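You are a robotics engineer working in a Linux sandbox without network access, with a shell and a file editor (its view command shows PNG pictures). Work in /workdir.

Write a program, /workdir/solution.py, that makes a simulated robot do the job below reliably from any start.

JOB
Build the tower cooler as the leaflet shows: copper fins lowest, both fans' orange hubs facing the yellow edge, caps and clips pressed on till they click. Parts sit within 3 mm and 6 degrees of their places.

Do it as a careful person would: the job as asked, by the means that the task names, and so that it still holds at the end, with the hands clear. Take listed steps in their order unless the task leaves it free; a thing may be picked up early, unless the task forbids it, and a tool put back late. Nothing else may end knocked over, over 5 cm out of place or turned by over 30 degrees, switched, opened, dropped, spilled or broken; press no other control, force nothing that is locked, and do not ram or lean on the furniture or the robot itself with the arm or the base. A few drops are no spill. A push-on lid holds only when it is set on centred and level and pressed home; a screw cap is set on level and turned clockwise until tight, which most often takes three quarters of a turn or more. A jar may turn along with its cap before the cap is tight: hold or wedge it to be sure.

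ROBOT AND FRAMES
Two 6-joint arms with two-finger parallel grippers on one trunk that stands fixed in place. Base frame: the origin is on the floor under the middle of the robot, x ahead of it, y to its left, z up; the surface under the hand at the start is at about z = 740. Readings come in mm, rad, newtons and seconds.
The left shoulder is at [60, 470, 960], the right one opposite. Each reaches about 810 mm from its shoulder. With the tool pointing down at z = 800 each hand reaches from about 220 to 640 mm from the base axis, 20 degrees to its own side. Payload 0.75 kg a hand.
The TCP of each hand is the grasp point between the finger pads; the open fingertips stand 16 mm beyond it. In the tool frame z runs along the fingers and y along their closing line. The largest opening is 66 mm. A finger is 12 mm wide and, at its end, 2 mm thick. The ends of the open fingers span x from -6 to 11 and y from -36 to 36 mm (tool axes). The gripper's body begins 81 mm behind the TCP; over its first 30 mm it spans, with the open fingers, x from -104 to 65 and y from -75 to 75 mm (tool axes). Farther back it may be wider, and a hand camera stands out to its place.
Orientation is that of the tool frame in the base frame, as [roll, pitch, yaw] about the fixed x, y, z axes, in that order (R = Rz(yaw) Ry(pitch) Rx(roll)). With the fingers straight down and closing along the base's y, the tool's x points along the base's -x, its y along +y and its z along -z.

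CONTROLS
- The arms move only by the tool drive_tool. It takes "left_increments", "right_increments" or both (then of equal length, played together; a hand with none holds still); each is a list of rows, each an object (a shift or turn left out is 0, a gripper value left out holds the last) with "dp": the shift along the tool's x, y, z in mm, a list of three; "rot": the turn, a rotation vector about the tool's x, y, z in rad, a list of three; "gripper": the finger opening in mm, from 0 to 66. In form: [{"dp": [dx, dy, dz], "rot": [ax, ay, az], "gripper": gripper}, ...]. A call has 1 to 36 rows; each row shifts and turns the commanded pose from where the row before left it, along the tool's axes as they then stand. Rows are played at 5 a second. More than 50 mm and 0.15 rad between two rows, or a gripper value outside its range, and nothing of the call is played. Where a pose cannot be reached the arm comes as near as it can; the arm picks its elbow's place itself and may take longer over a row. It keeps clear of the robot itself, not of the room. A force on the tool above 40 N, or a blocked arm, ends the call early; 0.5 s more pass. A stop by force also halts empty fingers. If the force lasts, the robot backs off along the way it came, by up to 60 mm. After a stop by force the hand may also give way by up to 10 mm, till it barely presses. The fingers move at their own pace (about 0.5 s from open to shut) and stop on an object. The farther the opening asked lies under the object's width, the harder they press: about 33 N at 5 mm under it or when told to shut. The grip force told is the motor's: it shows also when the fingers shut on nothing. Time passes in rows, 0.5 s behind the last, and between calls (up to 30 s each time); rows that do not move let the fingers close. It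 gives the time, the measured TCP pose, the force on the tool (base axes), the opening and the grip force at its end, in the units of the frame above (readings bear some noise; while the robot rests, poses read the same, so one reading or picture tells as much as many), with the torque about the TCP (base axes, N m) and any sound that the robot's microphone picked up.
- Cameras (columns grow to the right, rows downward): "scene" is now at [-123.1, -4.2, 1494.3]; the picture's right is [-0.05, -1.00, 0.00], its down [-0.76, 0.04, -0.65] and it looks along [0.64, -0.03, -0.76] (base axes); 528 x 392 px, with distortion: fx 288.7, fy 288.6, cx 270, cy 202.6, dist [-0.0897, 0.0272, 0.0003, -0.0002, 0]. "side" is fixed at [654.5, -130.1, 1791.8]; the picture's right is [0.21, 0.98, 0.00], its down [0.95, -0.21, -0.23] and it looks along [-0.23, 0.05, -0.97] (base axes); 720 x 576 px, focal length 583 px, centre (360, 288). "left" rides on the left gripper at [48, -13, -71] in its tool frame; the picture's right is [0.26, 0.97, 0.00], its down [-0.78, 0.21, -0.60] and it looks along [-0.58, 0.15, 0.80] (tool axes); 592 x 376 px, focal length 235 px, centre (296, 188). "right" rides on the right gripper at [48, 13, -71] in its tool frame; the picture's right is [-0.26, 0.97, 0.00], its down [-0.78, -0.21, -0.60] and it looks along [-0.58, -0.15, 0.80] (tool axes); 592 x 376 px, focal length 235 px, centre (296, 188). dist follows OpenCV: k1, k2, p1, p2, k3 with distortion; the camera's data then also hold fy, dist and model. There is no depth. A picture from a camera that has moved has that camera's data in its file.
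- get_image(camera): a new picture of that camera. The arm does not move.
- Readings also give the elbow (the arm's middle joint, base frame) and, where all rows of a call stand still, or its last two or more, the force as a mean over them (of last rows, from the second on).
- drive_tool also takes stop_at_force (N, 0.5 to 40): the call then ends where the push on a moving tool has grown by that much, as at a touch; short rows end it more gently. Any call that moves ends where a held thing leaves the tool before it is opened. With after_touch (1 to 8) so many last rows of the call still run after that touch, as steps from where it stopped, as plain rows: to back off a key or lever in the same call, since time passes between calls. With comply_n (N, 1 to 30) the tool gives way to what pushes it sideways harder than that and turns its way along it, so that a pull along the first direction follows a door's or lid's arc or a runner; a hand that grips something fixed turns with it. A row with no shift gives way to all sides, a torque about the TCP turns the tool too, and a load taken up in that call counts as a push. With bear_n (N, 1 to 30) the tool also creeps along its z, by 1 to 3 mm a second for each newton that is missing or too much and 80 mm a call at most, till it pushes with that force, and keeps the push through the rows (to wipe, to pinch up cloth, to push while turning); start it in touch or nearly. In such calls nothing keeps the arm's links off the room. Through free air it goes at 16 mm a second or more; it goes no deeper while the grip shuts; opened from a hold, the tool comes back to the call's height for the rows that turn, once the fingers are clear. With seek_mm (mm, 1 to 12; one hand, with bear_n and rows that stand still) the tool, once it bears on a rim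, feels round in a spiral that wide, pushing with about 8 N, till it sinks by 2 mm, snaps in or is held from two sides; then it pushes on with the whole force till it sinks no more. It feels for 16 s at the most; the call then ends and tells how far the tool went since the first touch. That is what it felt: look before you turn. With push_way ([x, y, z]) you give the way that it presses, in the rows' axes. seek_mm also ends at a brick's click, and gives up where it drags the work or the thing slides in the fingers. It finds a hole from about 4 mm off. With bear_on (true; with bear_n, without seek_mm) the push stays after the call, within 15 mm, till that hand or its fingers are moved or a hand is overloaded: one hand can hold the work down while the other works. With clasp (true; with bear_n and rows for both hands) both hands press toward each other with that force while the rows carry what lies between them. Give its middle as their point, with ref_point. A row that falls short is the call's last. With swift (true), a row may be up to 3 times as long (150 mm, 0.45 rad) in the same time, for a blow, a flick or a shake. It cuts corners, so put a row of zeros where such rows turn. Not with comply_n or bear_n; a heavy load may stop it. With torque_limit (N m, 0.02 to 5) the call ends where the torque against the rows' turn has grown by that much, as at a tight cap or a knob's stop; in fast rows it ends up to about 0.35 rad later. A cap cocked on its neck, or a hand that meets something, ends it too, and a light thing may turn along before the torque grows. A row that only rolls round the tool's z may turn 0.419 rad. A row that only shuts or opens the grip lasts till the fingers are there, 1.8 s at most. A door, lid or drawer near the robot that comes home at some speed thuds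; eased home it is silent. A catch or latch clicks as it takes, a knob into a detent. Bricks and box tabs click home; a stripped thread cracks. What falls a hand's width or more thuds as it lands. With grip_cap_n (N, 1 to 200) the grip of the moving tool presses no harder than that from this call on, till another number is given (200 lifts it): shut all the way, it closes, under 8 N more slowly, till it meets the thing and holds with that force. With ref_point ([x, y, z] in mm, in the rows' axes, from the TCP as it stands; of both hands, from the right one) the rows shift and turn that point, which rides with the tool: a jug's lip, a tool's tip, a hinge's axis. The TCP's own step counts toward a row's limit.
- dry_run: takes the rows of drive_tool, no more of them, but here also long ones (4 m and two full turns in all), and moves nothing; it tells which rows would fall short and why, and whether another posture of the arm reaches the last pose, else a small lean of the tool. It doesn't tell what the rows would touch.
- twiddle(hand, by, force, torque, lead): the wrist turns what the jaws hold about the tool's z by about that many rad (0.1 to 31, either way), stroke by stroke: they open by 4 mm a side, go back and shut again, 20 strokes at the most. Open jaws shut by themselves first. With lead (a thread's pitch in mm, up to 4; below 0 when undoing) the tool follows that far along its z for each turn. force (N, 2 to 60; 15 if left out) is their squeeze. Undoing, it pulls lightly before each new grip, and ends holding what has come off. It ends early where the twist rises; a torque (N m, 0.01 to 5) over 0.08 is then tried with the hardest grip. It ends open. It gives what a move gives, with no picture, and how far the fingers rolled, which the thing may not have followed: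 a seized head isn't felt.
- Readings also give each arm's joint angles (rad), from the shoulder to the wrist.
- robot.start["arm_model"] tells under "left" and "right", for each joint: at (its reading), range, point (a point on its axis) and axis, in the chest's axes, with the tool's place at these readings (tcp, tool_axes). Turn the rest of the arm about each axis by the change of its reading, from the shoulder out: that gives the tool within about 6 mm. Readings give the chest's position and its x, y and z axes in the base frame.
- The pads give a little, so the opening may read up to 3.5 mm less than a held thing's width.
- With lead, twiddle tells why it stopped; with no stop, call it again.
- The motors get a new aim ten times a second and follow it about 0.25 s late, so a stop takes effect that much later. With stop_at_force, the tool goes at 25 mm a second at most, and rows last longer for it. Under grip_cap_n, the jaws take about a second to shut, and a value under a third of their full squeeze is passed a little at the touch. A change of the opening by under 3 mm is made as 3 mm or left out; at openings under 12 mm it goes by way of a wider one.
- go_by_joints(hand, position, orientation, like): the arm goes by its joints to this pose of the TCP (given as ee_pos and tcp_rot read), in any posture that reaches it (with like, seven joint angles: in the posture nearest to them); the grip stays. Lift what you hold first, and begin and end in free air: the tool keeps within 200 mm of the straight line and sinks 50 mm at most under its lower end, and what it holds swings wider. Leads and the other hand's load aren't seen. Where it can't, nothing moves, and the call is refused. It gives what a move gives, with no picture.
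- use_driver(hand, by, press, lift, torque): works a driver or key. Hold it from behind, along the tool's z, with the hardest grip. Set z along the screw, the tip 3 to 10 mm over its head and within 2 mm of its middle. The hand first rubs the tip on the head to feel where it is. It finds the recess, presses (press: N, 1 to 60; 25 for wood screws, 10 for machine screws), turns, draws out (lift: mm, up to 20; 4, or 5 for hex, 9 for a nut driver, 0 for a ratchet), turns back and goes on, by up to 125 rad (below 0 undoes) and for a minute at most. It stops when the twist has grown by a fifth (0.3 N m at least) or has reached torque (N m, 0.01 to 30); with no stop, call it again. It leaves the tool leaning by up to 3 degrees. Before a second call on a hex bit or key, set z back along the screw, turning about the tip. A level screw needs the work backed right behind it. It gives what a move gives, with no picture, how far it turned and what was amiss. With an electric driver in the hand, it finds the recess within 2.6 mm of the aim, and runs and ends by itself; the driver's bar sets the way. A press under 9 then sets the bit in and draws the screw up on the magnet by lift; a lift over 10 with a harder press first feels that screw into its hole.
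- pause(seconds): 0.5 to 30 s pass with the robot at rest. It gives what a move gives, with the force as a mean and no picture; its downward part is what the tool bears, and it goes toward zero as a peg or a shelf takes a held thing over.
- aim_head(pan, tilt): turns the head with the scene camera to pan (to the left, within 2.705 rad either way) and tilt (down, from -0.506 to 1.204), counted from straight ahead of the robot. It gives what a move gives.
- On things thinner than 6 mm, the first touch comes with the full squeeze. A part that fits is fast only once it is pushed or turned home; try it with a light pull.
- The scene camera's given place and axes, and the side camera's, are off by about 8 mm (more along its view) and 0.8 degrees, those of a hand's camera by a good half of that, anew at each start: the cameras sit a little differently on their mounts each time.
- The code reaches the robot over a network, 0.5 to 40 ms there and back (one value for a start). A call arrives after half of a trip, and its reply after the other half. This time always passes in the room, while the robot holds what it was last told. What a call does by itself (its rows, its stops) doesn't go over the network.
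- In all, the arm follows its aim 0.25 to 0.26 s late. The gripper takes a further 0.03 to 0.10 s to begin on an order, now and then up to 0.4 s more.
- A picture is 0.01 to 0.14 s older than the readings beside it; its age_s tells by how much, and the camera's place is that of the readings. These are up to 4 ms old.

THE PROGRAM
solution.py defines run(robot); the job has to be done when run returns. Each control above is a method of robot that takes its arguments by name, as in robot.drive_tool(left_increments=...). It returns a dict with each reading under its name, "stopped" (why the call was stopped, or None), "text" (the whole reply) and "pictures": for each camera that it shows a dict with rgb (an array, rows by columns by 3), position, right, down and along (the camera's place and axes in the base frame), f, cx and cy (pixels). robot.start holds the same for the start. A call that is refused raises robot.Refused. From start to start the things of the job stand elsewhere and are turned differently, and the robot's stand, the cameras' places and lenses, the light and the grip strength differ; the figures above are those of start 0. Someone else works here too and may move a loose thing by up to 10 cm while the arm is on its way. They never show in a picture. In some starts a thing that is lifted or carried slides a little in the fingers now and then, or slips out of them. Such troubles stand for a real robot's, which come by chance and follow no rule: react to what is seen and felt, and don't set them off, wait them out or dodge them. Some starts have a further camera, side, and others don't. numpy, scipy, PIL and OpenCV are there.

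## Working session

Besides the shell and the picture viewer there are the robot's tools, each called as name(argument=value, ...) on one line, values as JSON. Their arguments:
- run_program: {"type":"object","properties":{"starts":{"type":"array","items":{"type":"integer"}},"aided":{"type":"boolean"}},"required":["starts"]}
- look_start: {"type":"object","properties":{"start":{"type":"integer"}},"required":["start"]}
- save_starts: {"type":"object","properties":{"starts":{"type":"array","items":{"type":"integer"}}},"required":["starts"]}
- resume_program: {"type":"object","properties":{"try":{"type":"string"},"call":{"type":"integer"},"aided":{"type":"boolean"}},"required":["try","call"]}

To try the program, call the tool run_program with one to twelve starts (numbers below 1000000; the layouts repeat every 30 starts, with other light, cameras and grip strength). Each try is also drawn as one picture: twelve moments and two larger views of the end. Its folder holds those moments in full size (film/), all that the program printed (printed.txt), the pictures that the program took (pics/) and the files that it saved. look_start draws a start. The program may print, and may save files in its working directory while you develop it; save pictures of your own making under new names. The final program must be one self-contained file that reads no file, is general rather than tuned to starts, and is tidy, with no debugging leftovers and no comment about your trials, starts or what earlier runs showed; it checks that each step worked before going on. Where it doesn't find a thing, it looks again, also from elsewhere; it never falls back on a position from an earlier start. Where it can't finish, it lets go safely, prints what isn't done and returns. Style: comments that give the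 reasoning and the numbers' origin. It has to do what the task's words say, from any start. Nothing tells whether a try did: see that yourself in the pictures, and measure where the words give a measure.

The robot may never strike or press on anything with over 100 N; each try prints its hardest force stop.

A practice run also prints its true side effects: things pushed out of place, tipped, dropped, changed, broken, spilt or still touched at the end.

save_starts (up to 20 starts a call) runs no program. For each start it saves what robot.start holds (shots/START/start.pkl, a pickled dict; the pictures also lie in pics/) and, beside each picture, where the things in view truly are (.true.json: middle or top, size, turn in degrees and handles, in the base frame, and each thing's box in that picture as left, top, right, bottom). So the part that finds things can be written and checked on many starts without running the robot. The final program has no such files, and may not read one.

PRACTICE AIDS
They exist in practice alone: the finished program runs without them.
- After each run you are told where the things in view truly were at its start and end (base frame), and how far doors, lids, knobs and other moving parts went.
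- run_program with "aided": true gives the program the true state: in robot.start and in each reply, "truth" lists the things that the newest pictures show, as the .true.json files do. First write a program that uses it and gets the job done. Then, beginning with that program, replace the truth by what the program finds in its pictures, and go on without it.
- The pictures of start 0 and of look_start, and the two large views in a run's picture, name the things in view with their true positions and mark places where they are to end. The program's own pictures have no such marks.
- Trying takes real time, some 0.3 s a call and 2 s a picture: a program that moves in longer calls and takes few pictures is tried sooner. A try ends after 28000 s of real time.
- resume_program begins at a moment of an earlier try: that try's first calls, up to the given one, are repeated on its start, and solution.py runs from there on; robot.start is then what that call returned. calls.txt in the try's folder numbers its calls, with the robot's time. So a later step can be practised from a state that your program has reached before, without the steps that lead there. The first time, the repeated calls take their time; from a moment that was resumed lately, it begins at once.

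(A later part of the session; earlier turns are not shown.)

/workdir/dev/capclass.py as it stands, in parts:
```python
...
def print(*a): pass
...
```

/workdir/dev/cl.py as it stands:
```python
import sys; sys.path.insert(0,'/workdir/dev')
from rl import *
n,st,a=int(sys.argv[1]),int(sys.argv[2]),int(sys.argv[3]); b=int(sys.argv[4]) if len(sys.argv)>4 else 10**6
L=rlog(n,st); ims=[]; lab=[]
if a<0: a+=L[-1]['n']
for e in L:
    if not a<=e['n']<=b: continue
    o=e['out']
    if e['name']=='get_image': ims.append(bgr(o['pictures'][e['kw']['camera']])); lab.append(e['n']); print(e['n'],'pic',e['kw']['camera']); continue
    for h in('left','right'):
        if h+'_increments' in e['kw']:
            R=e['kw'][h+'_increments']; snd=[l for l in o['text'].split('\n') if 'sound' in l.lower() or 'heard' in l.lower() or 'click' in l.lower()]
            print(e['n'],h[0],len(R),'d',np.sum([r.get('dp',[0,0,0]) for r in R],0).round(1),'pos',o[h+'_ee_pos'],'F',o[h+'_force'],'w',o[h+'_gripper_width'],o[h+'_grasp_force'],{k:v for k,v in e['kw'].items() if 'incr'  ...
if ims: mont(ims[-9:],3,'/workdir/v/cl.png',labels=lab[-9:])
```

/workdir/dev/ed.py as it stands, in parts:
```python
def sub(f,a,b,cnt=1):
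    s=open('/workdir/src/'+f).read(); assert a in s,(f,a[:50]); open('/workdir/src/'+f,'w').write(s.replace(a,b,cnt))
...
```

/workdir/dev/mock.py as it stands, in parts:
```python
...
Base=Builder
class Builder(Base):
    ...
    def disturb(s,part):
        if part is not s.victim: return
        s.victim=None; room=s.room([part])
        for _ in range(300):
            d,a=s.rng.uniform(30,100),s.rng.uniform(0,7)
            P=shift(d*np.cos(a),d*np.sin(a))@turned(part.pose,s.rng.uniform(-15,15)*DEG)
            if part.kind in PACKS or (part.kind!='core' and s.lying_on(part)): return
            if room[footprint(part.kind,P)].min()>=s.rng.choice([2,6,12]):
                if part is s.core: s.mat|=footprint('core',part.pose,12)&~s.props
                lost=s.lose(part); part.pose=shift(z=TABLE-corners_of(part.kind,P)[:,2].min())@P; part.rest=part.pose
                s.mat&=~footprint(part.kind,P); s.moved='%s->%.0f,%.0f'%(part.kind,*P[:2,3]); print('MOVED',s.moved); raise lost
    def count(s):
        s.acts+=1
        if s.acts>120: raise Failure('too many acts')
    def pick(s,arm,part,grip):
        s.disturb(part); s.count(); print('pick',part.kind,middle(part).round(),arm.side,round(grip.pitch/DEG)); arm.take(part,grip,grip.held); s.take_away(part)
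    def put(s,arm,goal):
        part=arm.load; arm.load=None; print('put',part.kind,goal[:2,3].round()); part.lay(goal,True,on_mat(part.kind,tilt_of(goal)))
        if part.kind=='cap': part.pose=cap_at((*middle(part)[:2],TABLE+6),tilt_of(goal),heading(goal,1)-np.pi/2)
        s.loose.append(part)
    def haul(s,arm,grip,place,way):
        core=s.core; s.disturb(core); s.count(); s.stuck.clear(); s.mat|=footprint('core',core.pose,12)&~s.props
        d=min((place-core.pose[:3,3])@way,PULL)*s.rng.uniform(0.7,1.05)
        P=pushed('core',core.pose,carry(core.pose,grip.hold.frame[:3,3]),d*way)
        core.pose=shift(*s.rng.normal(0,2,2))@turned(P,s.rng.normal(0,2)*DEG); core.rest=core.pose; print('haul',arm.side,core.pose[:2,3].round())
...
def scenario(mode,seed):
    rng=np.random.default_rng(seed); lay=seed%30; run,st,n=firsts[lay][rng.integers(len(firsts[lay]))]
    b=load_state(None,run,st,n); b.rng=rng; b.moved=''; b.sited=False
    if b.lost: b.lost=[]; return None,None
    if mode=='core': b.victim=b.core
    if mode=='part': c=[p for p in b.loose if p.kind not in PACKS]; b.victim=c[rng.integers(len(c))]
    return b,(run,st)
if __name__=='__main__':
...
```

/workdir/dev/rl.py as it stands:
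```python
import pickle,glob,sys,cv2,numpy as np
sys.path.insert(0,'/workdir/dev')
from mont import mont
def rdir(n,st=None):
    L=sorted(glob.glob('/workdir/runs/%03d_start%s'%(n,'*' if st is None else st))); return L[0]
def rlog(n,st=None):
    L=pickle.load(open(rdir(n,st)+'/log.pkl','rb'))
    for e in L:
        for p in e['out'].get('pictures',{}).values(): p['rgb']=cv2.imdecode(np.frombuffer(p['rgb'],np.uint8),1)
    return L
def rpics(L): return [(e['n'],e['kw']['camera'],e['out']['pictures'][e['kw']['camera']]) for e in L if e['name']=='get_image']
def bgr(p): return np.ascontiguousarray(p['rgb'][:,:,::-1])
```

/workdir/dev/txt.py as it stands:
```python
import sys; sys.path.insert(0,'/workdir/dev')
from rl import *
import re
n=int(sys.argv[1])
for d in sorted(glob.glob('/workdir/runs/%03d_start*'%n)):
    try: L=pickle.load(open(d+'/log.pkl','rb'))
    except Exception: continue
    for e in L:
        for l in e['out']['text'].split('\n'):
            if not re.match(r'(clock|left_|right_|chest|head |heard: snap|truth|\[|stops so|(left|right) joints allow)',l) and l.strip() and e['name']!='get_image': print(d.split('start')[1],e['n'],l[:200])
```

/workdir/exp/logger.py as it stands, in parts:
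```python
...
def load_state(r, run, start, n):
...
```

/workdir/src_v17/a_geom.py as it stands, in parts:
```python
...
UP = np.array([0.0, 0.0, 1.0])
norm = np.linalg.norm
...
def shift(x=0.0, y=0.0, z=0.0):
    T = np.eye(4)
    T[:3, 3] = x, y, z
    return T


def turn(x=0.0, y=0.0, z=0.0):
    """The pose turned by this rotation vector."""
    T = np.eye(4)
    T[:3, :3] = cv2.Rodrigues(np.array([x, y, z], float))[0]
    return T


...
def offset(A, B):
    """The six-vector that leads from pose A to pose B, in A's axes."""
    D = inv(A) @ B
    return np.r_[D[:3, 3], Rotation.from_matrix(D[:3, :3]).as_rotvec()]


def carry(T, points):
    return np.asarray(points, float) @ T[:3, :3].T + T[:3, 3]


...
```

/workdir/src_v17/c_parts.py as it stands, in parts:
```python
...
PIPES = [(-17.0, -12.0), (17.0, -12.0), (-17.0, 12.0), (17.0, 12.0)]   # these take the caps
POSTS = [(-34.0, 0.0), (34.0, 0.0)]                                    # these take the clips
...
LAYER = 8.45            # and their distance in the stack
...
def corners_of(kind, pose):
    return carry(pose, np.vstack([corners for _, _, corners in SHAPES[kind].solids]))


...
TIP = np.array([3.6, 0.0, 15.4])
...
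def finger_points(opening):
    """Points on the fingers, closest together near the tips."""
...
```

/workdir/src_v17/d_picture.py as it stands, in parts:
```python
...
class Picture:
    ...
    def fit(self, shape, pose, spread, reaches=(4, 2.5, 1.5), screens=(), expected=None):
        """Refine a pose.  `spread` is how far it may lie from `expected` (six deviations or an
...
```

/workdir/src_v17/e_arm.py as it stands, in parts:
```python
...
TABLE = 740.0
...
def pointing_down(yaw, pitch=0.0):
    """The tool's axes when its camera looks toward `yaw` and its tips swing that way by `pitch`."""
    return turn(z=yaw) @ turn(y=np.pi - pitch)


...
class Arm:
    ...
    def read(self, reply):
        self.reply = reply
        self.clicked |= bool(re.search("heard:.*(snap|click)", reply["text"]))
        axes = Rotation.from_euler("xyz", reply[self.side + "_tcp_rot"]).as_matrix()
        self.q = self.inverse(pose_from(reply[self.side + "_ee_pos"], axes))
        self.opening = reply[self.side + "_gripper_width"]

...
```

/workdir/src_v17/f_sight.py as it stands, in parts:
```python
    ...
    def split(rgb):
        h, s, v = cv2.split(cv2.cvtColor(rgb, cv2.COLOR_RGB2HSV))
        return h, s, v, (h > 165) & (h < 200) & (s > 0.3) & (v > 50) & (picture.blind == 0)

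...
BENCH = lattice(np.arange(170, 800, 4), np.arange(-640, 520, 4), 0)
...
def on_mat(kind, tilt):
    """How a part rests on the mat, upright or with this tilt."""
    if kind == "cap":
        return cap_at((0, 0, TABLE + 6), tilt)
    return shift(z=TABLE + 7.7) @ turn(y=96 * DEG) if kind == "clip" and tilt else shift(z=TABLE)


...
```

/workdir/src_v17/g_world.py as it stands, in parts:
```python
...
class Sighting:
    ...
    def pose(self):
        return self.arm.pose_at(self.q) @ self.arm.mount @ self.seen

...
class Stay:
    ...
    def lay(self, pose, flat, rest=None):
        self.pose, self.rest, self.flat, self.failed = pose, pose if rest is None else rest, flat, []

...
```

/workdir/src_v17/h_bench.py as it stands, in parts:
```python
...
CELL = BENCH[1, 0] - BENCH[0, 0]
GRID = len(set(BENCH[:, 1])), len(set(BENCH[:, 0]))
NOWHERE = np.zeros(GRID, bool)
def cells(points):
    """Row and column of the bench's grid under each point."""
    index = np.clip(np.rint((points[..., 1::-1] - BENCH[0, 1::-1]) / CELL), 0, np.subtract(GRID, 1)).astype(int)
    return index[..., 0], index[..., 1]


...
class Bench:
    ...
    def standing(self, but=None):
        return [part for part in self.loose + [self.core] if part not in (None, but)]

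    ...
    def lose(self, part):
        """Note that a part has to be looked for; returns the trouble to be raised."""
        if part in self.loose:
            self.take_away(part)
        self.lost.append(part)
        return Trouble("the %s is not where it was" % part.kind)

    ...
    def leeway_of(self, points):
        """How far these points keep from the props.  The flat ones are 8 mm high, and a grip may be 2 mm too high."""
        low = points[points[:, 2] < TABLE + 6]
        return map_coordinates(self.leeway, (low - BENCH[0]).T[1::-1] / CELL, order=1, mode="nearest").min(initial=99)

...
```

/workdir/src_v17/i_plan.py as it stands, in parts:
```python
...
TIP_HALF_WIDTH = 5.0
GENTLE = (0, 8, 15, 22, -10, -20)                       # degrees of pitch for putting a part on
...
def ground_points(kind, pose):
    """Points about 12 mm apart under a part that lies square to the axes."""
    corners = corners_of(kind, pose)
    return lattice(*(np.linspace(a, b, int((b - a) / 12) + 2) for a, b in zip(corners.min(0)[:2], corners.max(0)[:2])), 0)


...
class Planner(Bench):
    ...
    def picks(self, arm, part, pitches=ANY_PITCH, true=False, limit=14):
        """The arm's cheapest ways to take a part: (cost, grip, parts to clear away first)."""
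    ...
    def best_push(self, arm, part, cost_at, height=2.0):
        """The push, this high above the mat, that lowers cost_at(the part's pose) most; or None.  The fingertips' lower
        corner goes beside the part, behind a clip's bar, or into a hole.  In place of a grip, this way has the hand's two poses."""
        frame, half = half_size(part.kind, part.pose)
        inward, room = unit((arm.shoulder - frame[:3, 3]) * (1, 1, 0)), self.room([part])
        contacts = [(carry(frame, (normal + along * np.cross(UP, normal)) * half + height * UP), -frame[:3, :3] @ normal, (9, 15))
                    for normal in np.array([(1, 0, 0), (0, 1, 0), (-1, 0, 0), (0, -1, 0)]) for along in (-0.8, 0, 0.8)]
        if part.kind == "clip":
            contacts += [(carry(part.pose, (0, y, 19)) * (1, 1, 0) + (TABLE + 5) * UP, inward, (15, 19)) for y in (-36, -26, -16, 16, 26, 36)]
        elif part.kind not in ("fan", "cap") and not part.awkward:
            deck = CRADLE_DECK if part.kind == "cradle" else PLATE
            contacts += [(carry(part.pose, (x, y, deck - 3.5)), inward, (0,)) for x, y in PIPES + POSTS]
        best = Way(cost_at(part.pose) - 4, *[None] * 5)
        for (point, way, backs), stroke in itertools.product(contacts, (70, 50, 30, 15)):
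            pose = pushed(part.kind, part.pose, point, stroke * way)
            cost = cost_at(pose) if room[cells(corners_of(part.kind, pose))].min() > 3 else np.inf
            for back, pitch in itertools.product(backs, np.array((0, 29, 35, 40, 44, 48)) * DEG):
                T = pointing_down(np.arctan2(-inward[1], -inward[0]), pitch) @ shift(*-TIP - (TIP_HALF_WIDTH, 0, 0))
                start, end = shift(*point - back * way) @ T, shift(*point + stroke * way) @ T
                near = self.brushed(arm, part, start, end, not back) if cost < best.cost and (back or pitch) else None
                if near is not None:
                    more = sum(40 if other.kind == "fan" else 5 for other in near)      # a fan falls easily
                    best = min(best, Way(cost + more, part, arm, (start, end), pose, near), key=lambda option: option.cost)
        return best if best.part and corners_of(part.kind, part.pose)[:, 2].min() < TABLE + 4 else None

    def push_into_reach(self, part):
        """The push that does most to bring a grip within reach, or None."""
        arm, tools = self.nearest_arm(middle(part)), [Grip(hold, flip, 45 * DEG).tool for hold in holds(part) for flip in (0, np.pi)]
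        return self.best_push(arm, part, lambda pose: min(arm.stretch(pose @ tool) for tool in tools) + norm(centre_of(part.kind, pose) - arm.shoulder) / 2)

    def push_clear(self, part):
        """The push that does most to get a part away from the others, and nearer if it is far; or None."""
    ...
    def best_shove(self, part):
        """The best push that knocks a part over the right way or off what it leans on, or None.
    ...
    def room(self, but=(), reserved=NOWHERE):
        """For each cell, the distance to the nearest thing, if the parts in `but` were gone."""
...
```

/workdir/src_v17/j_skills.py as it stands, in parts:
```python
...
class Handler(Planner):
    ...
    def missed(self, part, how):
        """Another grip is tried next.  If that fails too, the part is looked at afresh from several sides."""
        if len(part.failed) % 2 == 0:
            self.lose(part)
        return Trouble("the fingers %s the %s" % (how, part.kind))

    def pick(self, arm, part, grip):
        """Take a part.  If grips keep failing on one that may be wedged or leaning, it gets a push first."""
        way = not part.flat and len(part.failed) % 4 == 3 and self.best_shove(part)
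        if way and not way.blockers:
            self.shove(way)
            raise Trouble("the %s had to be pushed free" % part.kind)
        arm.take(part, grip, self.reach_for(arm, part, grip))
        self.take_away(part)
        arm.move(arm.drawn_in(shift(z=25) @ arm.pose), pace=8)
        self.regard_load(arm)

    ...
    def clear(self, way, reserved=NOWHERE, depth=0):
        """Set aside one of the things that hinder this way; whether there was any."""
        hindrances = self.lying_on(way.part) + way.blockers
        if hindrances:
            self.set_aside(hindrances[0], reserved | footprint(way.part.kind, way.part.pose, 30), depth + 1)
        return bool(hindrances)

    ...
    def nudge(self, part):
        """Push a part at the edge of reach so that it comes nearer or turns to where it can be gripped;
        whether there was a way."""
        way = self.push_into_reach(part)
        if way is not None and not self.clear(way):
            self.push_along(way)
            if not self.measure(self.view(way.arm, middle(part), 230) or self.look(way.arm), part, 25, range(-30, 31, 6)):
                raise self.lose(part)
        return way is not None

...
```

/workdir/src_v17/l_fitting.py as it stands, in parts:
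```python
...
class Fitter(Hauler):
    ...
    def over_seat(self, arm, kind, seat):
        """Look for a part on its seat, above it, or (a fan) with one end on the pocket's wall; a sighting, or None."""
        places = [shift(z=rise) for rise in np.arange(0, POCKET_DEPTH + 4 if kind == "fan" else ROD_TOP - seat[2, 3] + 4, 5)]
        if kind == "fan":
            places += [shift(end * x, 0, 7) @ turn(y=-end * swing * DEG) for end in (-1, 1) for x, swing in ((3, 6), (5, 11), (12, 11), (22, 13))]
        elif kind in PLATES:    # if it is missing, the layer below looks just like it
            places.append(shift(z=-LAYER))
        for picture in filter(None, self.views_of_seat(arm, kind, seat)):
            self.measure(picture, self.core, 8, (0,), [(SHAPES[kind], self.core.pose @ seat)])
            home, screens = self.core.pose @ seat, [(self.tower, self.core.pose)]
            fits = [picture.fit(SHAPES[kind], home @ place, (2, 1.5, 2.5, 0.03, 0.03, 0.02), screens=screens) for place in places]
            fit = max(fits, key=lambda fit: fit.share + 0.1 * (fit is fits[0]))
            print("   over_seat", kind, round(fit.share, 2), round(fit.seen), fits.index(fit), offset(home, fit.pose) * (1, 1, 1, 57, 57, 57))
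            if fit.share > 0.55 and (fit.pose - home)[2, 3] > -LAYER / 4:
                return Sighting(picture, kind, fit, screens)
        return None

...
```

View /workdir/v/cl.png

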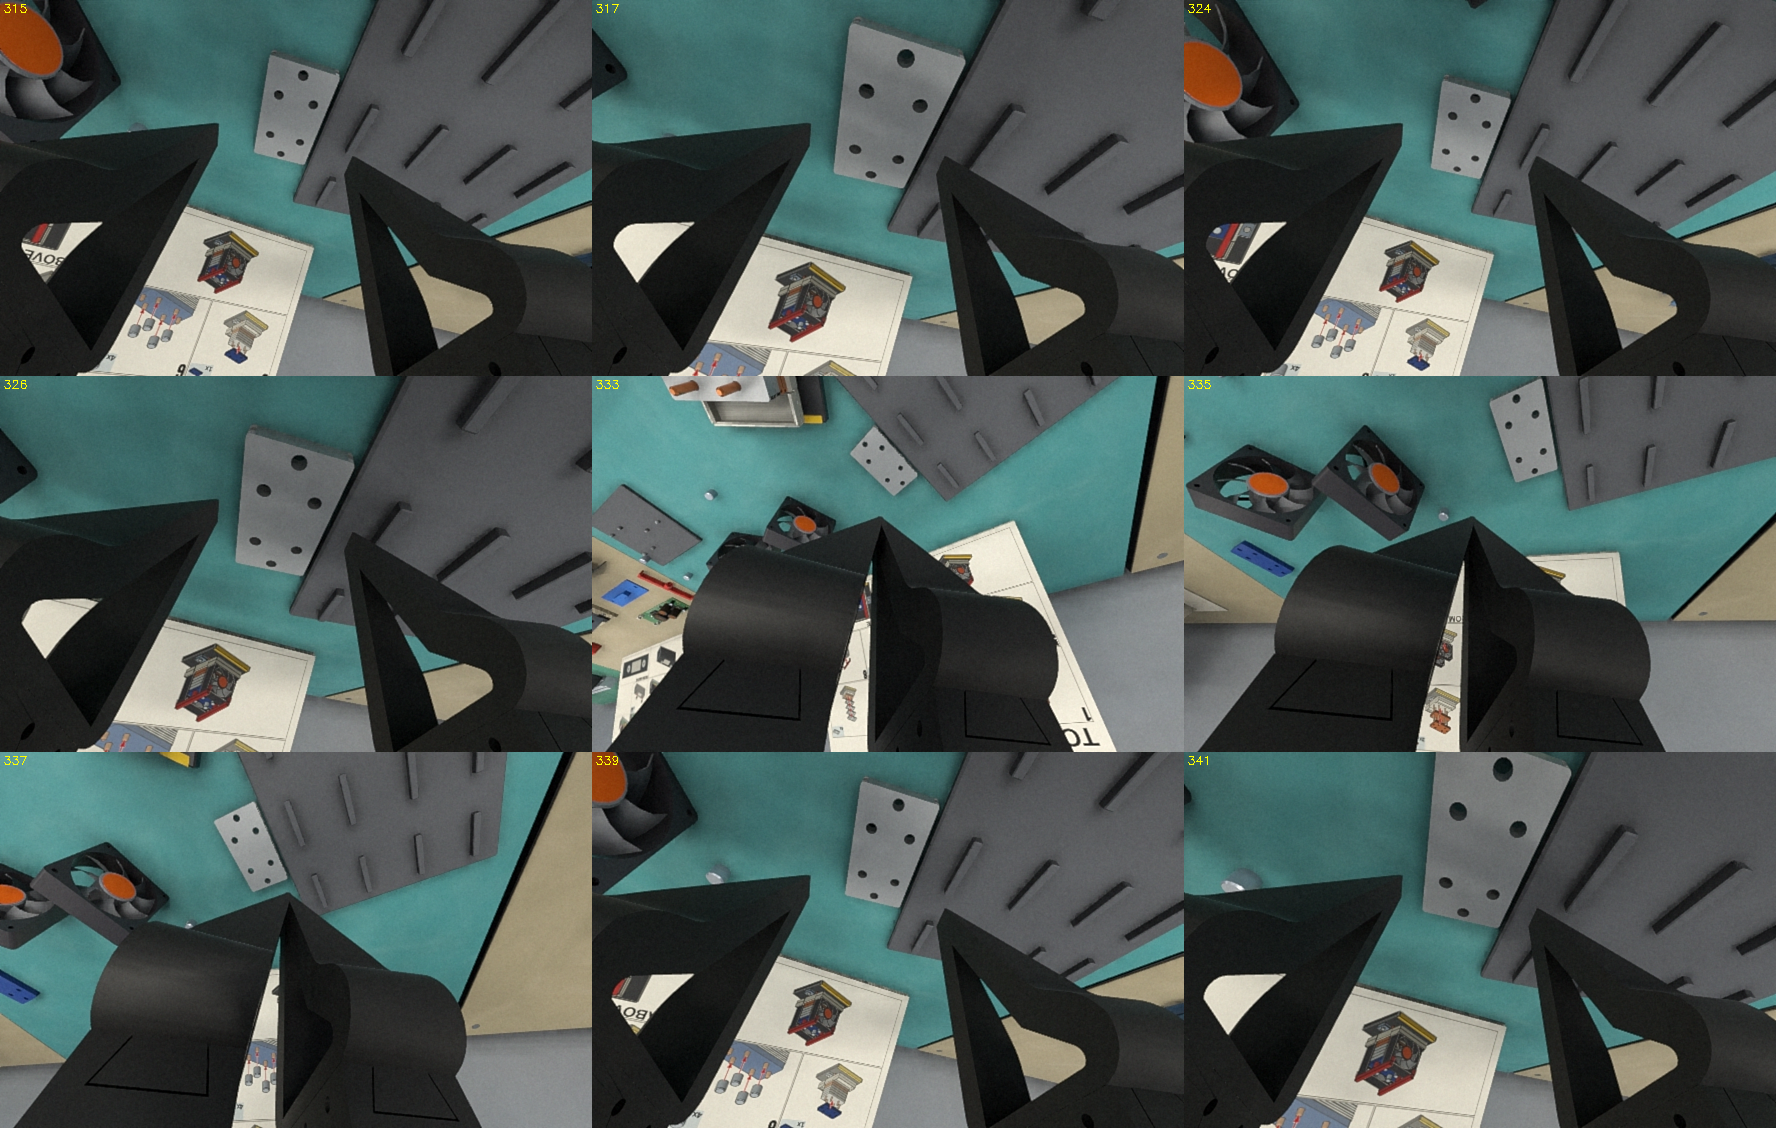

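```bash
cd /workdir && awk '$1>=235 && $1<=268' runs/082_start439/debug.txt | cut -c1-170 | head -30; python dev/txt.py 82 | grep "^439" | cut -c1-200 | head; ls runs/082_start439/*.pkl | tr '\n' ' '; sed -n 1,60p exp/logger.py | cut -c1-200; cat exp/full.py | cut -c1-200
```

```text
 240    hover h 3 miss [ 0.38 -0.12  5.02]
 241    sinks to 33.6: 35.3 [-0.28 -0.41 -0.07 -0.02  0.01] False
 242    sinks to -3.0: -2.6 [-0.5  -0.39 -0.    0.01  0.24] False
 245    measure core 0.83 349 [-0.15  0.35 -1.38 -0.09 -0.37  0.1 ] [0.   0.14 0.33]
 245    over_seat aluminium 0.92 87 0 [ 0.06  0.16 -7.14  0.04  0.16  0.07]
 248    measure core 0.84 430 [ 0.43  0.3   2.16 -0.02  0.26  0.  ] [0.   0.43 0.58]
 248    over_seat aluminium 0.94 85 0 [-0.23 -0.06 -6.67  0.58  0.37  0.08]
 251    measure core 0.86 380 [-0.74 -0.33 -1.6   0.18 -0.23  0.07] [0.17 0.14 0.17]
 251    over_seat aluminium 0.9 93 0 [ 0.01 -0.08 -6.56 -0.35 -0.29  0.08]
 254    measure core 0.86 379 [ 0.43  0.39  1.8  -0.17  0.26 -0.03] [0.17 0.14 0.08]
 254    over_seat aluminium 0.93 87 0 [-0.13 -0.03 -6.75 -0.7   0.55  0.12]
 265    examine aluminium [489.85  35.56 744.33] 0 [[(0.94, True), (0.93, False)], [(0.96, True)], [(0.9, True)]] 0.0
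 267    measure aluminium 0.94 208 [-0.45 -2.02  0.26  0.08 -0.14  0.24] [1. 1.]
439 209 stopped in row 14 (left hand): the held thing left the tool; the commanded pose is now the measured one
runs/082_start439/log.pkl runs/082_start439/state_151.pkl runs/082_start439/state_175.pkl runs/082_start439/state_198.pkl runs/082_start439/state_221.pkl runs/082_start439/state_289.pkl runs/082_start439/state_313.pkl runs/082_start439/state_50.pkl runs/082_start439/state_666.pkl 
# ---------------- dev logger
import pickle, time, traceback
np.set_printoptions(precision=2, suppress=True, linewidth=200)
import builtins
_dbg = open('debug.txt', 'w'); _R = []
def print(*a):
    builtins.print('%4d' % (_R[0].n if _R else 0), *a, file=_dbg, flush=True)
    if not str(a[0]).startswith(('  ', 'route')): builtins.print(_R[0].n if _R else 0, str(' '.join(map(str, a)))[-400:] if 'Traceback' in str(a[0]) else ' '.join(map(str, a))[:90])
class Logged:
    def __init__(s, r): s.r = r; s.start = r.start; s.Refused = r.Refused; s.log = []; s.truth = r.start.get('truth'); s.n = 0; _R.append(s)
    def __getattr__(s, name):
        f = getattr(s.r, name)
        def call(**kw):
            out = f(**kw); s.n += 1
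            e = dict(name=name, kw=kw, out={k: v for k, v in out.items() if k != 'pictures'}, n=s.n)
            if out.get('truth'): s.truth = out['truth']
            for l in out['text'].split('\n'):
                if l.startswith('heard'): print('   ' + l)
            e['out']['pictures'] = {c: {**p, 'rgb': cv2.imencode('.png', np.asarray(p['rgb']))[1].tobytes()} for c, p in (out.get('pictures') or {}).items() if name == 'get_image'}
            s.log.append(e); return out
        return call
    def save(s): pickle.dump(s.log, open('log.pkl', 'wb'))
NAME={'cooler core':'core','fan cradle':'cradle','copper fin pack':'copper','aluminium fin pack':'aluminium','top cover':'cover','cooler fan':'fan','pipe cap':'cap','fan clip':'clip'}
def save_state(b, n):
    pickle.dump(dict(arms=[{k: getattr(a, k) for k in ('side','shoulder','errors','q','aim','grip','opening','told_mount','mount')} for a in b.arms], sited=b.sited, props=b.props,
                     parts=[(p.kind, p.pose) for p in b.standing()], extra=[(p.rest, p.flat) for p in b.standing()], lost=[(p.kind, p.pose) for p in b.lost], mat=b.mat, built=b.built), open('state_%d.
def load_state(r, run, start, n):
    import glob
    d = pickle.load(open(glob.glob('/workdir/runs/%03d_start%d/state_%d.pkl' % (run, start, n))[0], 'rb'))
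    real = Arm.__init__
    def fake(s, robot, side):
        s.grip = 0; s.__dict__.update(next(a for a in d['arms'] if a['side'] == side)); s.robot = robot; s.load = s.taken = s.grasp = s.held = s.hold = s.picture = None; s.clicked = False
    Arm.__init__ = fake; b = Builder(r); Arm.__init__ = real
    parts = [Stay(k, T) for k, T in d['parts']]; b.core = next(p for p in parts if p.kind == 'core'); b.loose = [p for p in parts if p.kind != 'core']; b.mat = d['mat']
    for p, (h, f) in zip(parts, d.get('extra', ())): p.rest, p.flat = (h if np.ndim(h) else level(p.pose, h) if f else p.pose), f
    b.sited = d.get('sited', True); b.lost = [Stay(k, T) for k, T in d.get('lost', ())]
    for k, T in d['built']: b.add_to_tower(k, T)
    if 'props' in d: b.note_props(d['props'])
    else:
        first = min(int(f.split('_')[-1][:-4]) for f in glob.glob('/workdir/runs/%03d_start%d/state_*.pkl' % (run, start)))
        if n == first: b.find_props()
        else: b.note_props(load_state(None, run, start, first).props & ~broad(b.mat))
    if r is not None: r.n = n
    return b
def tru(r, kind): return [(t['centre'], t['yaw'], t['tilt'], t['foot_top_z']) for t in r.truth if NAME.get(t['name']) == kind]
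def job(r, b, upto=16, survey=True):
    t = time.process_time()
    try:
        if survey: b.survey(); print('  survey', len(b.loose), [p.kind for p in b.lost])
        for k, (kind, seat) in list(enumerate(STEPS))[len(b.built):upto]:
            print('  STEP', k, kind); save_state(b, r.n); b.do_step(k, kind, seat)
    except Failure as e: print('FAIL', e)
    except Exception: print(traceback.format_exc())
    save_state(b, r.n)
    try:
        b.withdraw(); b.unload(); a = b.nearest_arm(b.core.pose[:3, 3])
        for yaw in (0.9, -0.9): b.view(a, b.core.pose[:3, 3] + 70 * UP, 230, yaw)
        b.stand_back(); r.get_image(camera='scene')
    except Exception: print(traceback.format_exc())
def run(robot):
    r = Logged(robot); job(r, Builder(r))
```

```bash
cd /workdir && awk '$1>=198 && $1<=235' runs/082_start439/debug.txt | cut -c1-170 | head -40; python dev/cl.py 82 439 205 222 2>&1 | cut -c1-150 | head -20; cat > dev/propdbg.py <<'EOF'
import sys,os,glob
os.chdir('/tmp')
for f in sorted(glob.glob('/workdir/src/[a-y]_*.py'))+['/workdir/exp/logger.py']: exec(compile(open(f).read(),f,'exec'))
run,st=int(sys.argv[1]),int(sys.argv[2]); ims=[]
for n in map(int,sys.argv[3:]):
    b=load_state(None,run,st,n); im=np.zeros(GRID+(3,),np.uint8); im[b.mat]=(120,120,0); im[b.props]+=np.uint8((0,60,200))
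    k=3; im=cv2.resize(im,None,fx=k,fy=k,interpolation=cv2.INTER_NEAREST)
    for p in b.standing():
        c=(corners_of(p.kind,p.pose)[:,:2]-BENCH[0,:2])/CELL*k+k/2
        cv2.polylines(im,[cv2.convexHull(c.astype(np.int32))],True,(255,255,255),1)
    ims.append(im)
cv2.imwrite('/workdir/v/props.png',np.hstack(ims))
EOF
python dev/propdbg.py 82 439 50 198 313
```

```text
 198    measure core 0.81 429 [ 1.07  0.52  0.38  0.16 -0.49 -0.9 ] [1.   0.14 0.42]
 198    over_seat copper 0.93 88 0 [-0.36 -0.09  0.48  0.12  0.91  0.65]
 198    near [-0.36 -0.09  0.48  0.12  0.91  0.65]
 198   STEP 3 aluminium
 200    measure aluminium 0.93 208 [-0.02 -1.59 -0.29  0.07 -0.14  0.2 ] [1. 1.]
 202    measure aluminium 0.95 207 [-0.11  0.16 -0.5  -0.   -0.06 -0.02] [1.   0.97]
 206    pick aluminium left pitch 0 skew 0 miss [-0.68 -0.89 -1.15] width 42.9 44.1 31.2
 208    load aluminium 0.91 190 [-0.02 -0.01  0.21  0.15 -0.17  0.2 ]
 212    measure core 0.8 380 [-0.07 -0.12 -0.02  0.02 -0.03  0.01] [1.   0.14 0.42]
 212    over_seat aluminium 0.91 94 0 [-0.34  0.   -7.58 -0.25  0.78  0.69]
 215    measure core 0.85 459 [ 0.19  0.24  2.01 -0.06  0.24 -0.02] [0.83 0.43 0.58]
 215    over_seat aluminium 0.92 113 0 [-0.47 -0.09 -6.97  0.07 -0.15  0.59]
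 218    measure core 0.8 383 [-0.78 -0.49 -2.19  0.09 -0.18  0.07] [1.   0.14 0.17]
 218    over_seat aluminium 0.9 93 0 [-0.17 -0.08 -7.09 -0.25  0.02  0.68]
 221    measure core 0.81 418 [ 0.58  0.62  2.02 -0.12  0.26  0.04] [1.   0.14 0.08]
 221    over_seat aluminium 0.75 123 0 [ 0.42 -0.74 -1.83 -0.78 -4.68 -0.19]
 221    near [ 0.42 -0.74 -1.83 -0.78 -4.68 -0.19]
 221   STEP 4 aluminium
 224    measure aluminium 0.93 208 [-0.14 -1.71  0.23  0.03 -0.14  0.24] [1. 1.]
 226    measure aluminium 0.94 207 [-0.3   0.01 -0.42  0.   -0.08 -0.02] [1.   0.97]
 230    pick aluminium left pitch 0 skew 0 miss [ 0.1   0.63 -0.12] width 42.9 44.1 31.1
 232    load aluminium 0.95 189 [ 0.09 -0.04  0.54 -0.02 -0.19  0.21]
 234    load aluminium 0.92 189 [-0.06  0.02 -0.08  0.06  0.08 -0.01]
 234    measure core 0.76 126 [ 0.01 -0.6  -0.77  0.14  0.05 -0.15] [0.08 0.   0.33]
205 l 1 d [-1.6  2.3  2.6] pos [392.5, 85.0, 772.5] F [-1.5, 0.9, 0.3] w 57.8 0.1   
206 l 4 d [0. 0. 0.] pos [393.5, 85.6, 772.2] F [0.1, 0.7, 0.9] w 42.9 31.2   
207 l 7 d [ -5.5   3.3 -39.1] pos [392.7, 86.4, 793.4] F [-0.4, -0.4, -2.6] w 42.9 30.7   
208 pic left
209 l 16 d [-104.   -15.6  -88.1] pos [371.1, -10.1, 899.6] F [-3.6, 4.7, -1.5] w 0.0 24.0  stopped in row 14 (left hand): the held thing left the too
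210 l 4 d [0. 0. 0.] pos [371.0, -11.2, 899.6] F [1.0, -1.4, 0.2] w 51.8 0.1   
211 l 5 d [-32.8 -25.3   4.9] pos [335.9, -26.3, 883.4] F [3.8, -7.2, -0.7] w 51.8 0.2   
212 pic left
213 l 21 d [635.1 184.  -42.3] pos [267.7, 519.9, 956.8] F [3.4, 0.8, 0.4] w 51.8 0.1   
214 r 24 d [-574.3   54.    46.4] pos [325.6, -12.5, 911.9] F [-2.4, -4.4, -1.1] w 0.0 24.0   
215 pic right
216 r 24 d [574.5  13.5 -49. ] pos [273.1, -515.9, 961.6] F [2.9, -0.2, 0.3] w 0.0 23.9   
217 l 27 d [-624.    35.2   17. ] pos [324.9, -22.3, 913.5] F [-1.8, 1.3, -0.3] w 0.0 24.4   
218 pic left
219 l 27 d [ 618.3 -111.8  -22.7] pos [267.1, 524.2, 961.0] F [2.7, -0.4, 1.0] w 0.0 23.9   
220 r 19 d [-539.3  263.8   43.6] pos [334.6, -6.5, 914.3] F [-3.5, -5.0, -0.4] w 0.0 24.3   
221 pic right
222 r 19 d [ 563.4 -205.2  -47.9] pos [274.9, -515.6, 959.8] F [3.0, -0.4, 0.5] w 0.0 24.4   
```

View /workdir/v/props.png

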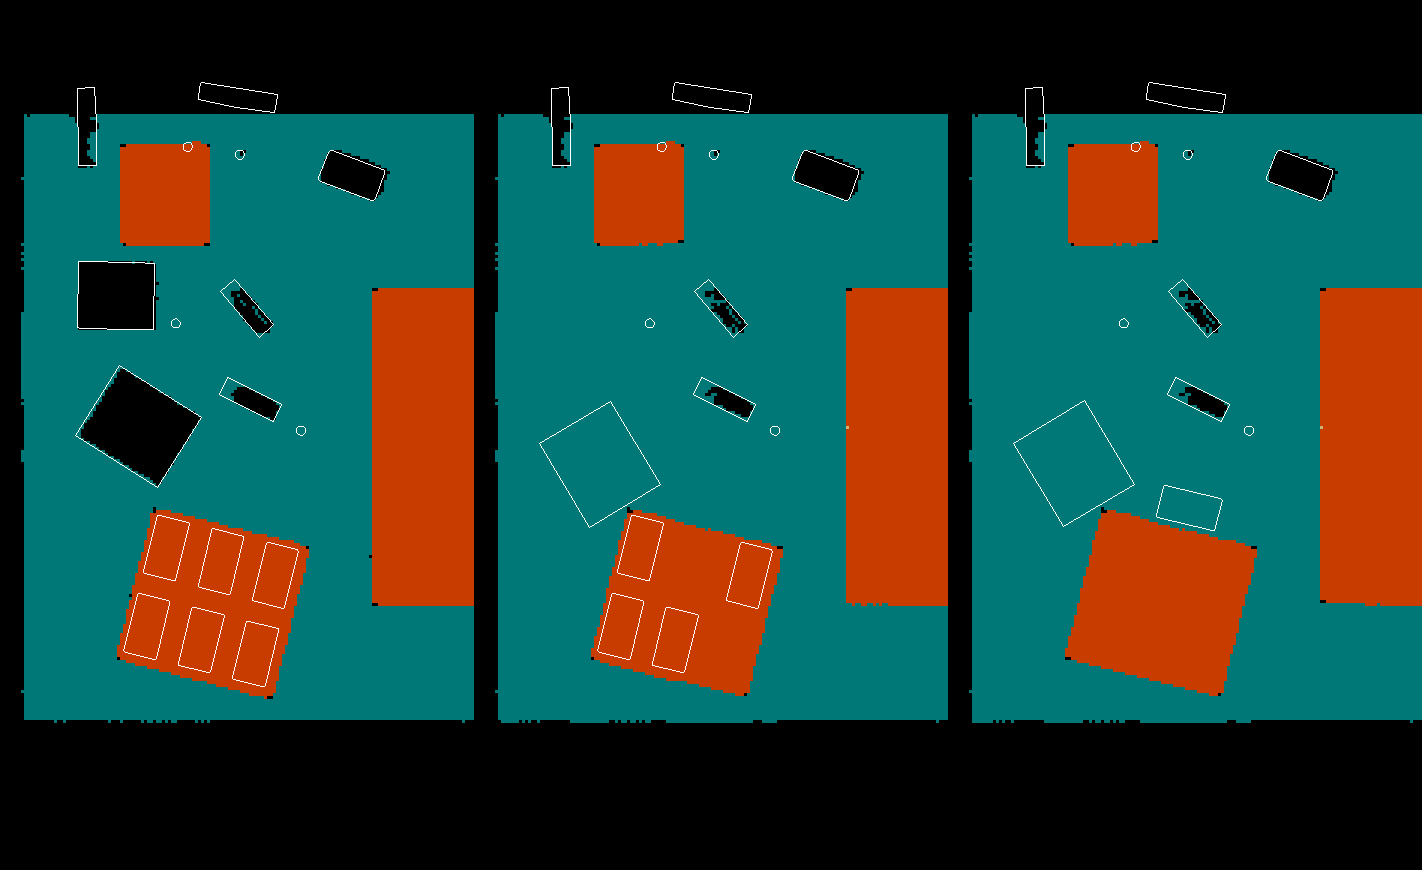

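```bash
cd /workdir && python - <<'EOF' 2>&1 | cut -c1-230 | head -50
import glob,re,numpy as np
n=0;first=[]
for d in sorted(glob.glob('runs/0[5-8]*_start*/debug.txt')):
    seq=[]
    def flush():
        global n
        if seq:
            n+=1
            if len(seq)>1: print(d[5:-10],seq)
            else: first.append(seq[0])
        seq.clear()
    for l in open(d):
        m=re.match(r'\s*(\d+)\s+over_seat (copper|aluminium|cover) ([\d.]+) (\d+) (\d+) \[(.*)\]',l)
        if m:
            v=list(map(float,m[6].split())); seq.append((m[2][:2],float(m[3]),int(m[4]),v[2],round(np.hypot(v[3],v[4]),1)))
        elif 'measure core' not in l: flush()
    flush()
F=np.array([f[1:] for f in first]); print(n,len(F),np.percentile(F,[0,1,5,50,95,99,100],axis=0).round(2))
EOF
```

```text
050_start21 [('al', 0.89, 93, -6.94, np.float64(0.1)), ('al', 0.91, 88, -6.96, np.float64(0.3)), ('al', 0.95, 94, -6.83, np.float64(1.1)), ('al', 0.91, 91, -5.49, np.float64(0.3))]
050_start21 [('al', 0.93, 133, -6.58, np.float64(0.7)), ('al', 0.91, 116, -6.06, np.float64(0.4)), ('al', 0.9, 139, -5.18, np.float64(1.3)), ('al', 0.95, 118, -6.98, np.float64(0.5))]
050_start21 [('al', 0.93, 125, -6.18, np.float64(0.2)), ('al', 0.93, 111, -6.62, np.float64(0.6)), ('al', 0.9, 114, -5.41, np.float64(0.2)), ('al', 0.92, 130, -6.88, np.float64(0.3))]
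066_start98 [('al', 0.35, 160, -3.24, np.float64(0.6)), ('al', 0.54, 159, -3.99, np.float64(1.2)), ('al', 0.31, 111, -4.86, np.float64(1.8)), ('al', 0.62, 118, -5.31, np.float64(2.0))]
068_start103 [('al', 0.96, 84, -7.53, np.float64(0.8)), ('al', 0.72, 138, -4.18, np.float64(1.8)), ('al', 0.7, 145, -3.87, np.float64(0.8)), ('al', 0.72, 144, -3.39, np.float64(0.7))]
082_start439 [('al', 0.91, 94, -7.58, np.float64(0.8)), ('al', 0.92, 113, -6.97, np.float64(0.2)), ('al', 0.9, 93, -7.09, np.float64(0.3)), ('al', 0.75, 123, -1.83, np.float64(4.7))]
082_start439 [('al', 0.92, 87, -7.14, np.float64(0.2)), ('al', 0.94, 85, -6.67, np.float64(0.7)), ('al', 0.9, 93, -6.56, np.float64(0.5)), ('al', 0.93, 87, -6.75, np.float64(0.9))]
1261 1254 [[ 5.5000e-01  4.5000e+01 -9.3000e-01  0.0000e+00]
 [ 7.2000e-01  6.6000e+01 -5.4000e-01  0.0000e+00]
 [ 7.7000e-01  8.4000e+01 -1.7000e-01  1.0000e-01]
 [ 9.0000e-01  1.0300e+02  7.6000e-01  5.0000e-01]
 [ 9.7000e-01  1.2800e+02  1.3900e+00  1.2000e+00]
 [ 9.8000e-01  1.4047e+02  1.8400e+00  1.7000e+00]
 [ 9.9000e-01  1.4700e+02  1.0440e+01  4.7000e+00]]
```

```bash
cd /workdir && python - <<'EOF'
exec(open('/workdir/dev/ed.py').read())
sub('l_fitting.py','''            places.append(shift(z=-LAYER))
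        for picture''','''            places.append(shift(z=-LAYER))
        least = 0.55
        for picture''')
sub('l_fitting.py','''            if fit.share > 0.55 and (fit.pose - home)[2, 3] > -LAYER / 4:
                return Sighting(picture, kind, fit, screens)
''','''            if fit.share > least and (fit.pose - home)[2, 3] > -LAYER / 4:
                return Sighting(picture, kind, fit, screens)
            least = max(least, fit.share)       # a poorer view does not overrule one that shows the seat empty
''')
sub('i_plan.py','''        contacts = [(carry(frame, (normal + along * np.cross(UP, normal)) * half + height * UP), -frame[:3, :3] @ normal, (9, 15))
                    for normal in np.array([(1, 0, 0), (0, 1, 0), (-1, 0, 0), (0, -1, 0)]) for along in (-0.8, 0, 0.8)]
''','''        normals = np.array([(1, 0, 0), (0, 1, 0), (-1, 0, 0), (0, -1, 0)])
        contacts = [(carry(frame, (normal + along * np.cross(UP, normal)) * half + height * UP), -frame[:3, :3] @ normal, (9, 15))
                    for normal in normals for along in (-0.8, 0, 0.8)]
''')
sub('i_plan.py','''            contacts += [(carry(part.pose, (x, y, deck - 3.5)), inward, (0,)) for x, y in PIPES + POSTS]
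''','''            contacts += [(carry(part.pose, (x, y, deck - 3.5)), way, (0,)) for way in (inward, *normals @ frame[:3, :3].T) for x, y in PIPES + POSTS]
''')
sub('i_plan.py','''                T = pointing_down(np.arctan2(-inward[1], -inward[0]), pitch) @ shift(*-TIP - (TIP_HALF_WIDTH, 0, 0))
''','''                facing = -inward if back else -way      # in a hole, the corner holds only if it is drawn toward the hand
                T = pointing_down(np.arctan2(facing[1], facing[0]), pitch) @ shift(*-TIP - (TIP_HALF_WIDTH, 0, 0))
''')
sub('j_skills.py','''        """Take a part.  If grips keep failing on one that may be wedged or leaning, it gets a push first."""
        way = not part.flat and len(part.failed) % 4 == 3 and self.best_shove(part)
''','''        """Take a part.  If grips keep failing on it, it may be hemmed in, wedged or leaning, and gets a push first."""
        way = len(part.failed) % 4 == 3 and (self.push_clear(part) or not part.flat and self.best_shove(part))
''')
sub('j_skills.py','''        """Push a part at the edge of reach so that it comes nearer or turns to where it can be gripped;
        whether there was a way."""
        way = self.push_into_reach(part)
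''','''        """Push a part that lies against a prop, or at the edge of reach, to where it can be gripped; whether there was a way."""
        hemmed_in = self.leeway[cells(corners_of(part.kind, part.pose))].min() < 8
        way = hemmed_in and self.push_clear(part) or self.push_into_reach(part)
''')
EOF
cat > /tmp/t1.py <<'EOF'
import sys,os,glob,time
os.chdir('/tmp')
for f in sorted(glob.glob('/workdir/src/[a-y]_*.py'))+['/workdir/exp/logger.py']: exec(compile(open(f).read(),f,'exec'))
say=builtins.print
b=load_state(None,82,439,313); p=[p for p in b.loose if p.kind=='aluminium'][0]
say(p.pose.round(2),p.flat,b.leeway[cells(corners_of(p.kind,p.pose))].min())
for c,g,bl in b.picks(b.arms[0],p,GENTLE,True)[:4]: say(round(c),g.pitch,g.skew,b.leeway_of(carry(p.pose@g.tool,finger_points(g.opening))))
t=time.time(); w=b.push_clear(p); say(time.time()-t,w.cost,w.arm.side,w.blockers,offset(p.pose,w.goal)*(1,1,1,57,57,57)); say(w.grip[0].round(2),w.grip[1][:3,3])
EOF
python /tmp/t1.py 2>&1 | cut -c1-200 | head -30; grep -n "flat" src/g_world.py | cut -c1-200
```

```text
[[  0.97  -0.24   0.   489.84]
 [  0.24   0.97   0.    35.53]
 [ -0.    -0.     1.   740.  ]
 [  0.     0.     0.     1.  ]] True 6.176425744822728
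118 0.2617993877991494 0.0 -1.884320006984789
121 0.3839724354387525 0.0 -1.7955366074902093
131 0.2617993877991494 0.0 -2.2723634421359864
137 0.3839724354387525 0.0 -2.3204813638553787
0.3055849075317383 -30.475544779697277 right [] [-12.21  -8.71  -0.     0.     0.    -0.19]
[[ -0.57  -0.76   0.31 503.51]
 [ -0.67   0.65   0.37  51.29]
 [ -0.48   0.    -0.87 762.14]
 [  0.     0.     0.     1.  ]] [493.79  39.86 762.14]
51:        self.flat = kind not in ("cap", "clip")     # whether those are sure, as it lies on the mat or on its pegs
54:    def lay(self, pose, flat, rest=None):
55:        self.pose, self.rest, self.flat, self.failed = pose, pose if rest is None else rest, flat, []
92:        elif self.kind != "cap" and not self.flat:
103:        tilt = 0.003 if self.flat or self.kind == "cap" else 0.07 if self.kind == "clip" else 0.3
104:        spread = np.array([tilt, tilt, tilt, 1.0 if self.flat else 10.0])
```

```bash
cd /workdir && python - <<'EOF'
s=open('dev/mock.py').read()
s=s.replace('''        s.victim=None; room=s.room([part])
''','''        s.victim=None; room=s.room([part])
        if s.mode=='prop':
            keep=s.props; s.props=NOWHERE; mat=s.mat; s.mat=s.mat|keep; room=s.room([part]); s.mat=mat; s.props=keep
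            gy,gx=np.gradient(s.leeway); rest=on_mat(part.kind,90 if part.kind=='clip' or part.kind=='cap' and s.rng.random()<.6 else 0); pts=ground_points(part.kind,rest)
            for _ in range(30000):
                xy=np.array([s.rng.uniform(290,600),s.rng.uniform(-400,250),0]); c=cells(xy)
                if not 0<s.leeway[c]<70 or not s.mat[c] or min(norm((xy-a.shoulder)[:2]) for a in s.arms)>660: continue
                yaw=np.arctan2(gy[c],gx[c])+s.rng.integers(4)*np.pi/2+s.rng.normal(0,.05) if s.rng.random()<.7 else s.rng.uniform(0,7)
                M=shift(*xy)@turn(z=yaw); Q=carry(M,pts)+TABLE*UP
                if 0<s.leeway_of(Q)<5 and room[cells(Q)].min()>4:
                    lost=s.lose(part); part.lay(M@rest,part.kind not in('cap','clip')); s.moved='%s->%.0f,%.0f gap %.0f'%(part.kind,*xy[:2],s.leeway_of(Q)); print('MOVED',s.moved); raise lost
            return
''')
s=s.replace('''        s.disturb(part); s.count(); print('pick',''','''        s.disturb(part); s.count()
        class Done(Exception): pass
        def rf(arm,part,grip):
            part.failed.append(grip.tool)
            if s.leeway_of(carry(part.pose@grip.tool,finger_points(grip.opening)))<0.5: raise s.missed(part,'met something beside')
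            part.failed.pop(); raise Done
        s.reach_for=rf
        with contextlib.suppress(Done): Base.pick(s,arm,part,grip)
        print('pick',''')
s=s.replace("b.rng=rng;","b.rng=rng; b.mode=mode;")
s=s.replace("    return b,(run,st)","    if mode=='prop': b.victim=b.loose[rng.integers(len(b.loose))]\n    return b,(run,st)")
open('dev/mock.py','w').write(s)
EOF
(timeout 560 python dev/mock.py prop 0 24 > /tmp/m1.txt 2>&1 &  timeout 560 python dev/mock.py prop 30 24 > /tmp/m2.txt 2>&1; wait); cat /tmp/m1.txt /tmp/m2.txt | cut -c1-250
```

```text
prop 0 (65, 90) cap->310,147 gap 4 site 390,-43 acts 20 pushes 0 t11 ok 
prop 1 (66, 91) fan->511,91 gap 2 site 360,-24 acts 28 pushes 0 t20 ok 
prop 2 (70, 122) aluminium->476,-117 gap 2 site 355,-21 acts 28 pushes 1 t24 ok 
prop 3 (70, 153) cover->440,133 gap 4 site 346,0 acts 34 pushes 1 t29 ok {'the fingers met something beside the cover.': 4, 'the cover had to be pushed free.': 1}
prop 4 (69, 124) cap->378,-210 gap 2 site 336,-8 acts 28 pushes 0 t17 ok 
prop 5 (66, 95) clip->453,150 gap 0 site 328,14 acts 22 pushes 0 t15 ok 
prop 6 (66, 96) fan->549,-339 gap 4 site 350,10 acts 25 pushes 0 t20 ok 
prop 7 (69, 127) clip->326,-285 gap 3 site 338,-9 acts 26 pushes 0 t15 ok 
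prop 8 (66, 98) aluminium->476,28 gap 4 site 302,-32 acts 28 pushes 0 t16 ok 
prop 9 (66, 99) cap->522,50 gap 1 site 332,2 acts 33 pushes 0 t27 ok 
prop 10 (70, 130) cap->395,-303 gap 2 site 345,-16 acts 28 pushes 0 t16 ok 
prop 11 (63, 71) copper->589,190 gap 0 site 352,8 acts 25 pushes 0 t18 ok 
prop 12 (66, 102) aluminium->514,85 gap 4 site 325,2 acts 27 pushes 0 t18 ok 
prop 13 (70, 133) cap->452,-283 gap 1 site 333,7 acts 25 pushes 0 t17 ok 
prop 14 (63, 74) cap->415,-326 gap 0 site 355,-34 acts 25 pushes 0 t16 ok 
prop 15 (70, 135) clip->529,164 gap 3 site 331,-7 acts 24 pushes 0 t14 ok 
prop 16 (68, 106) fan->367,-232 gap 2 site 321,-1 acts 19 pushes 0 t7 ok 
prop 17 (68, 107) cap->428,233 gap 4 site 353,6 acts 26 pushes 0 t20 ok 
prop 18 (70, 138) aluminium->361,184 gap 3 site 347,2 acts 22 pushes 0 t12 ok 
prop 19 (68, 109) aluminium->552,50 gap 5 site 320,-39 acts 21 pushes 0 t7 ok 
prop 20 (68, 110) aluminium->591,196 gap 1 site 343,1 acts 25 pushes 0 t14 ok 
prop 21 (68, 111) cap->567,123 gap 1 site 354,2 acts 26 pushes 0 t19 ok 
prop 22 (68, 112) aluminium->499,-195 gap 4 site 347,-3 acts 30 pushes 0 t27 ok 
prop 23 (65, 83) clip->502,-311 gap 1 site 342,-4 acts 28 pushes 0 t17 ok 
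prop 30 (65, 90) cover->566,165 gap 3 site 385,-41 acts 25 pushes 1 t15 ok {'the fingers met something beside the cover.': 3, 'the cover had to be pushed free.': 1}
prop 31 (69, 121) cap->311,-392 gap 3 site 345,-14 acts 32 pushes 0 t22 ok 
prop 32 (70, 122) copper->337,221 gap 3 site 371,-25 acts 27 pushes 1 t22 ok 
prop 33 (70, 153) aluminium->556,130 gap 4 site 345,-1 acts 28 pushes 0 t21 ok 
prop 34 (66, 94) cradle->560,145 gap 1 site 332,7 acts 27 pushes 0 t19 ok 
prop 35 (66, 95) cover->301,-138 gap 2 site 327,7 acts 23 pushes 0 t16 ok 
prop 36 (66, 96) copper->392,181 gap 2 site 347,7 acts 28 pushes 0 t22 ok 
prop 37 (63, 67) clip->322,-375 gap 1 site 343,-2 acts 28 pushes 0 t18 ok 
prop 38 (63, 68) aluminium->549,61 gap 1 site 316,-24 acts 34 pushes 1 t18 ok {'the fingers met something beside the aluminium': 3, 'the aluminium had to be pushed free.': 1}
prop 39 (70, 129) fan->497,41 gap 3 site 338,-11 acts 27 pushes 0 t20 ok 
prop 40 (66, 100) clip->564,-345 gap 3 site 349,-21 acts 26 pushes 0 t16 ok 
prop 41 (66, 101) cap->325,177 gap 4 site 356,10 acts 26 pushes 0 t20 ok 
prop 42 (63, 72) cap->408,-204 gap 3 site 348,4 acts 32 pushes 0 t28 ok 
prop 43 (68, 103) clip->548,241 gap 0 site 342,14 acts 24 pushes 0 t19 ok 
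prop 44 (68, 104) cover->581,202 gap 3 site 368,-24 acts 24 pushes 0 t17 ok 
prop 45 (70, 135) fan->356,246 gap 4 site 343,1 acts 24 pushes 0 t14 ok 
prop 46 (68, 106) cap->497,117 gap 3 site 321,-3 acts 20 pushes 0 t8 ok 
prop 47 (63, 77) clip->335,-234 gap 4 site 339,3 acts 28 pushes 0 t23 ok 
prop 48 (63, 78) aluminium->378,156 gap 5 site 337,-2 acts 22 pushes 0 t12 ok 
prop 49 (65, 79) aluminium->446,10 gap 2 site 322,-35 acts 21 pushes 0 t7 ok 
prop 50 (68, 110) cap->510,-276 gap 3 site 347,7 acts 27 pushes 0 t15 ok 
prop 51 (68, 111) cap->367,-328 gap 2 site 359,-18 acts 29 pushes 0 t33 ok 
prop 52 (68, 112) fan->569,-314 gap 3 site 362,8 acts 28 pushes 0 t23 ok 
prop 53 (68, 113) cradle->494,56 gap 3 site 341,-5 acts 27 pushes 0 t14 ok 
```

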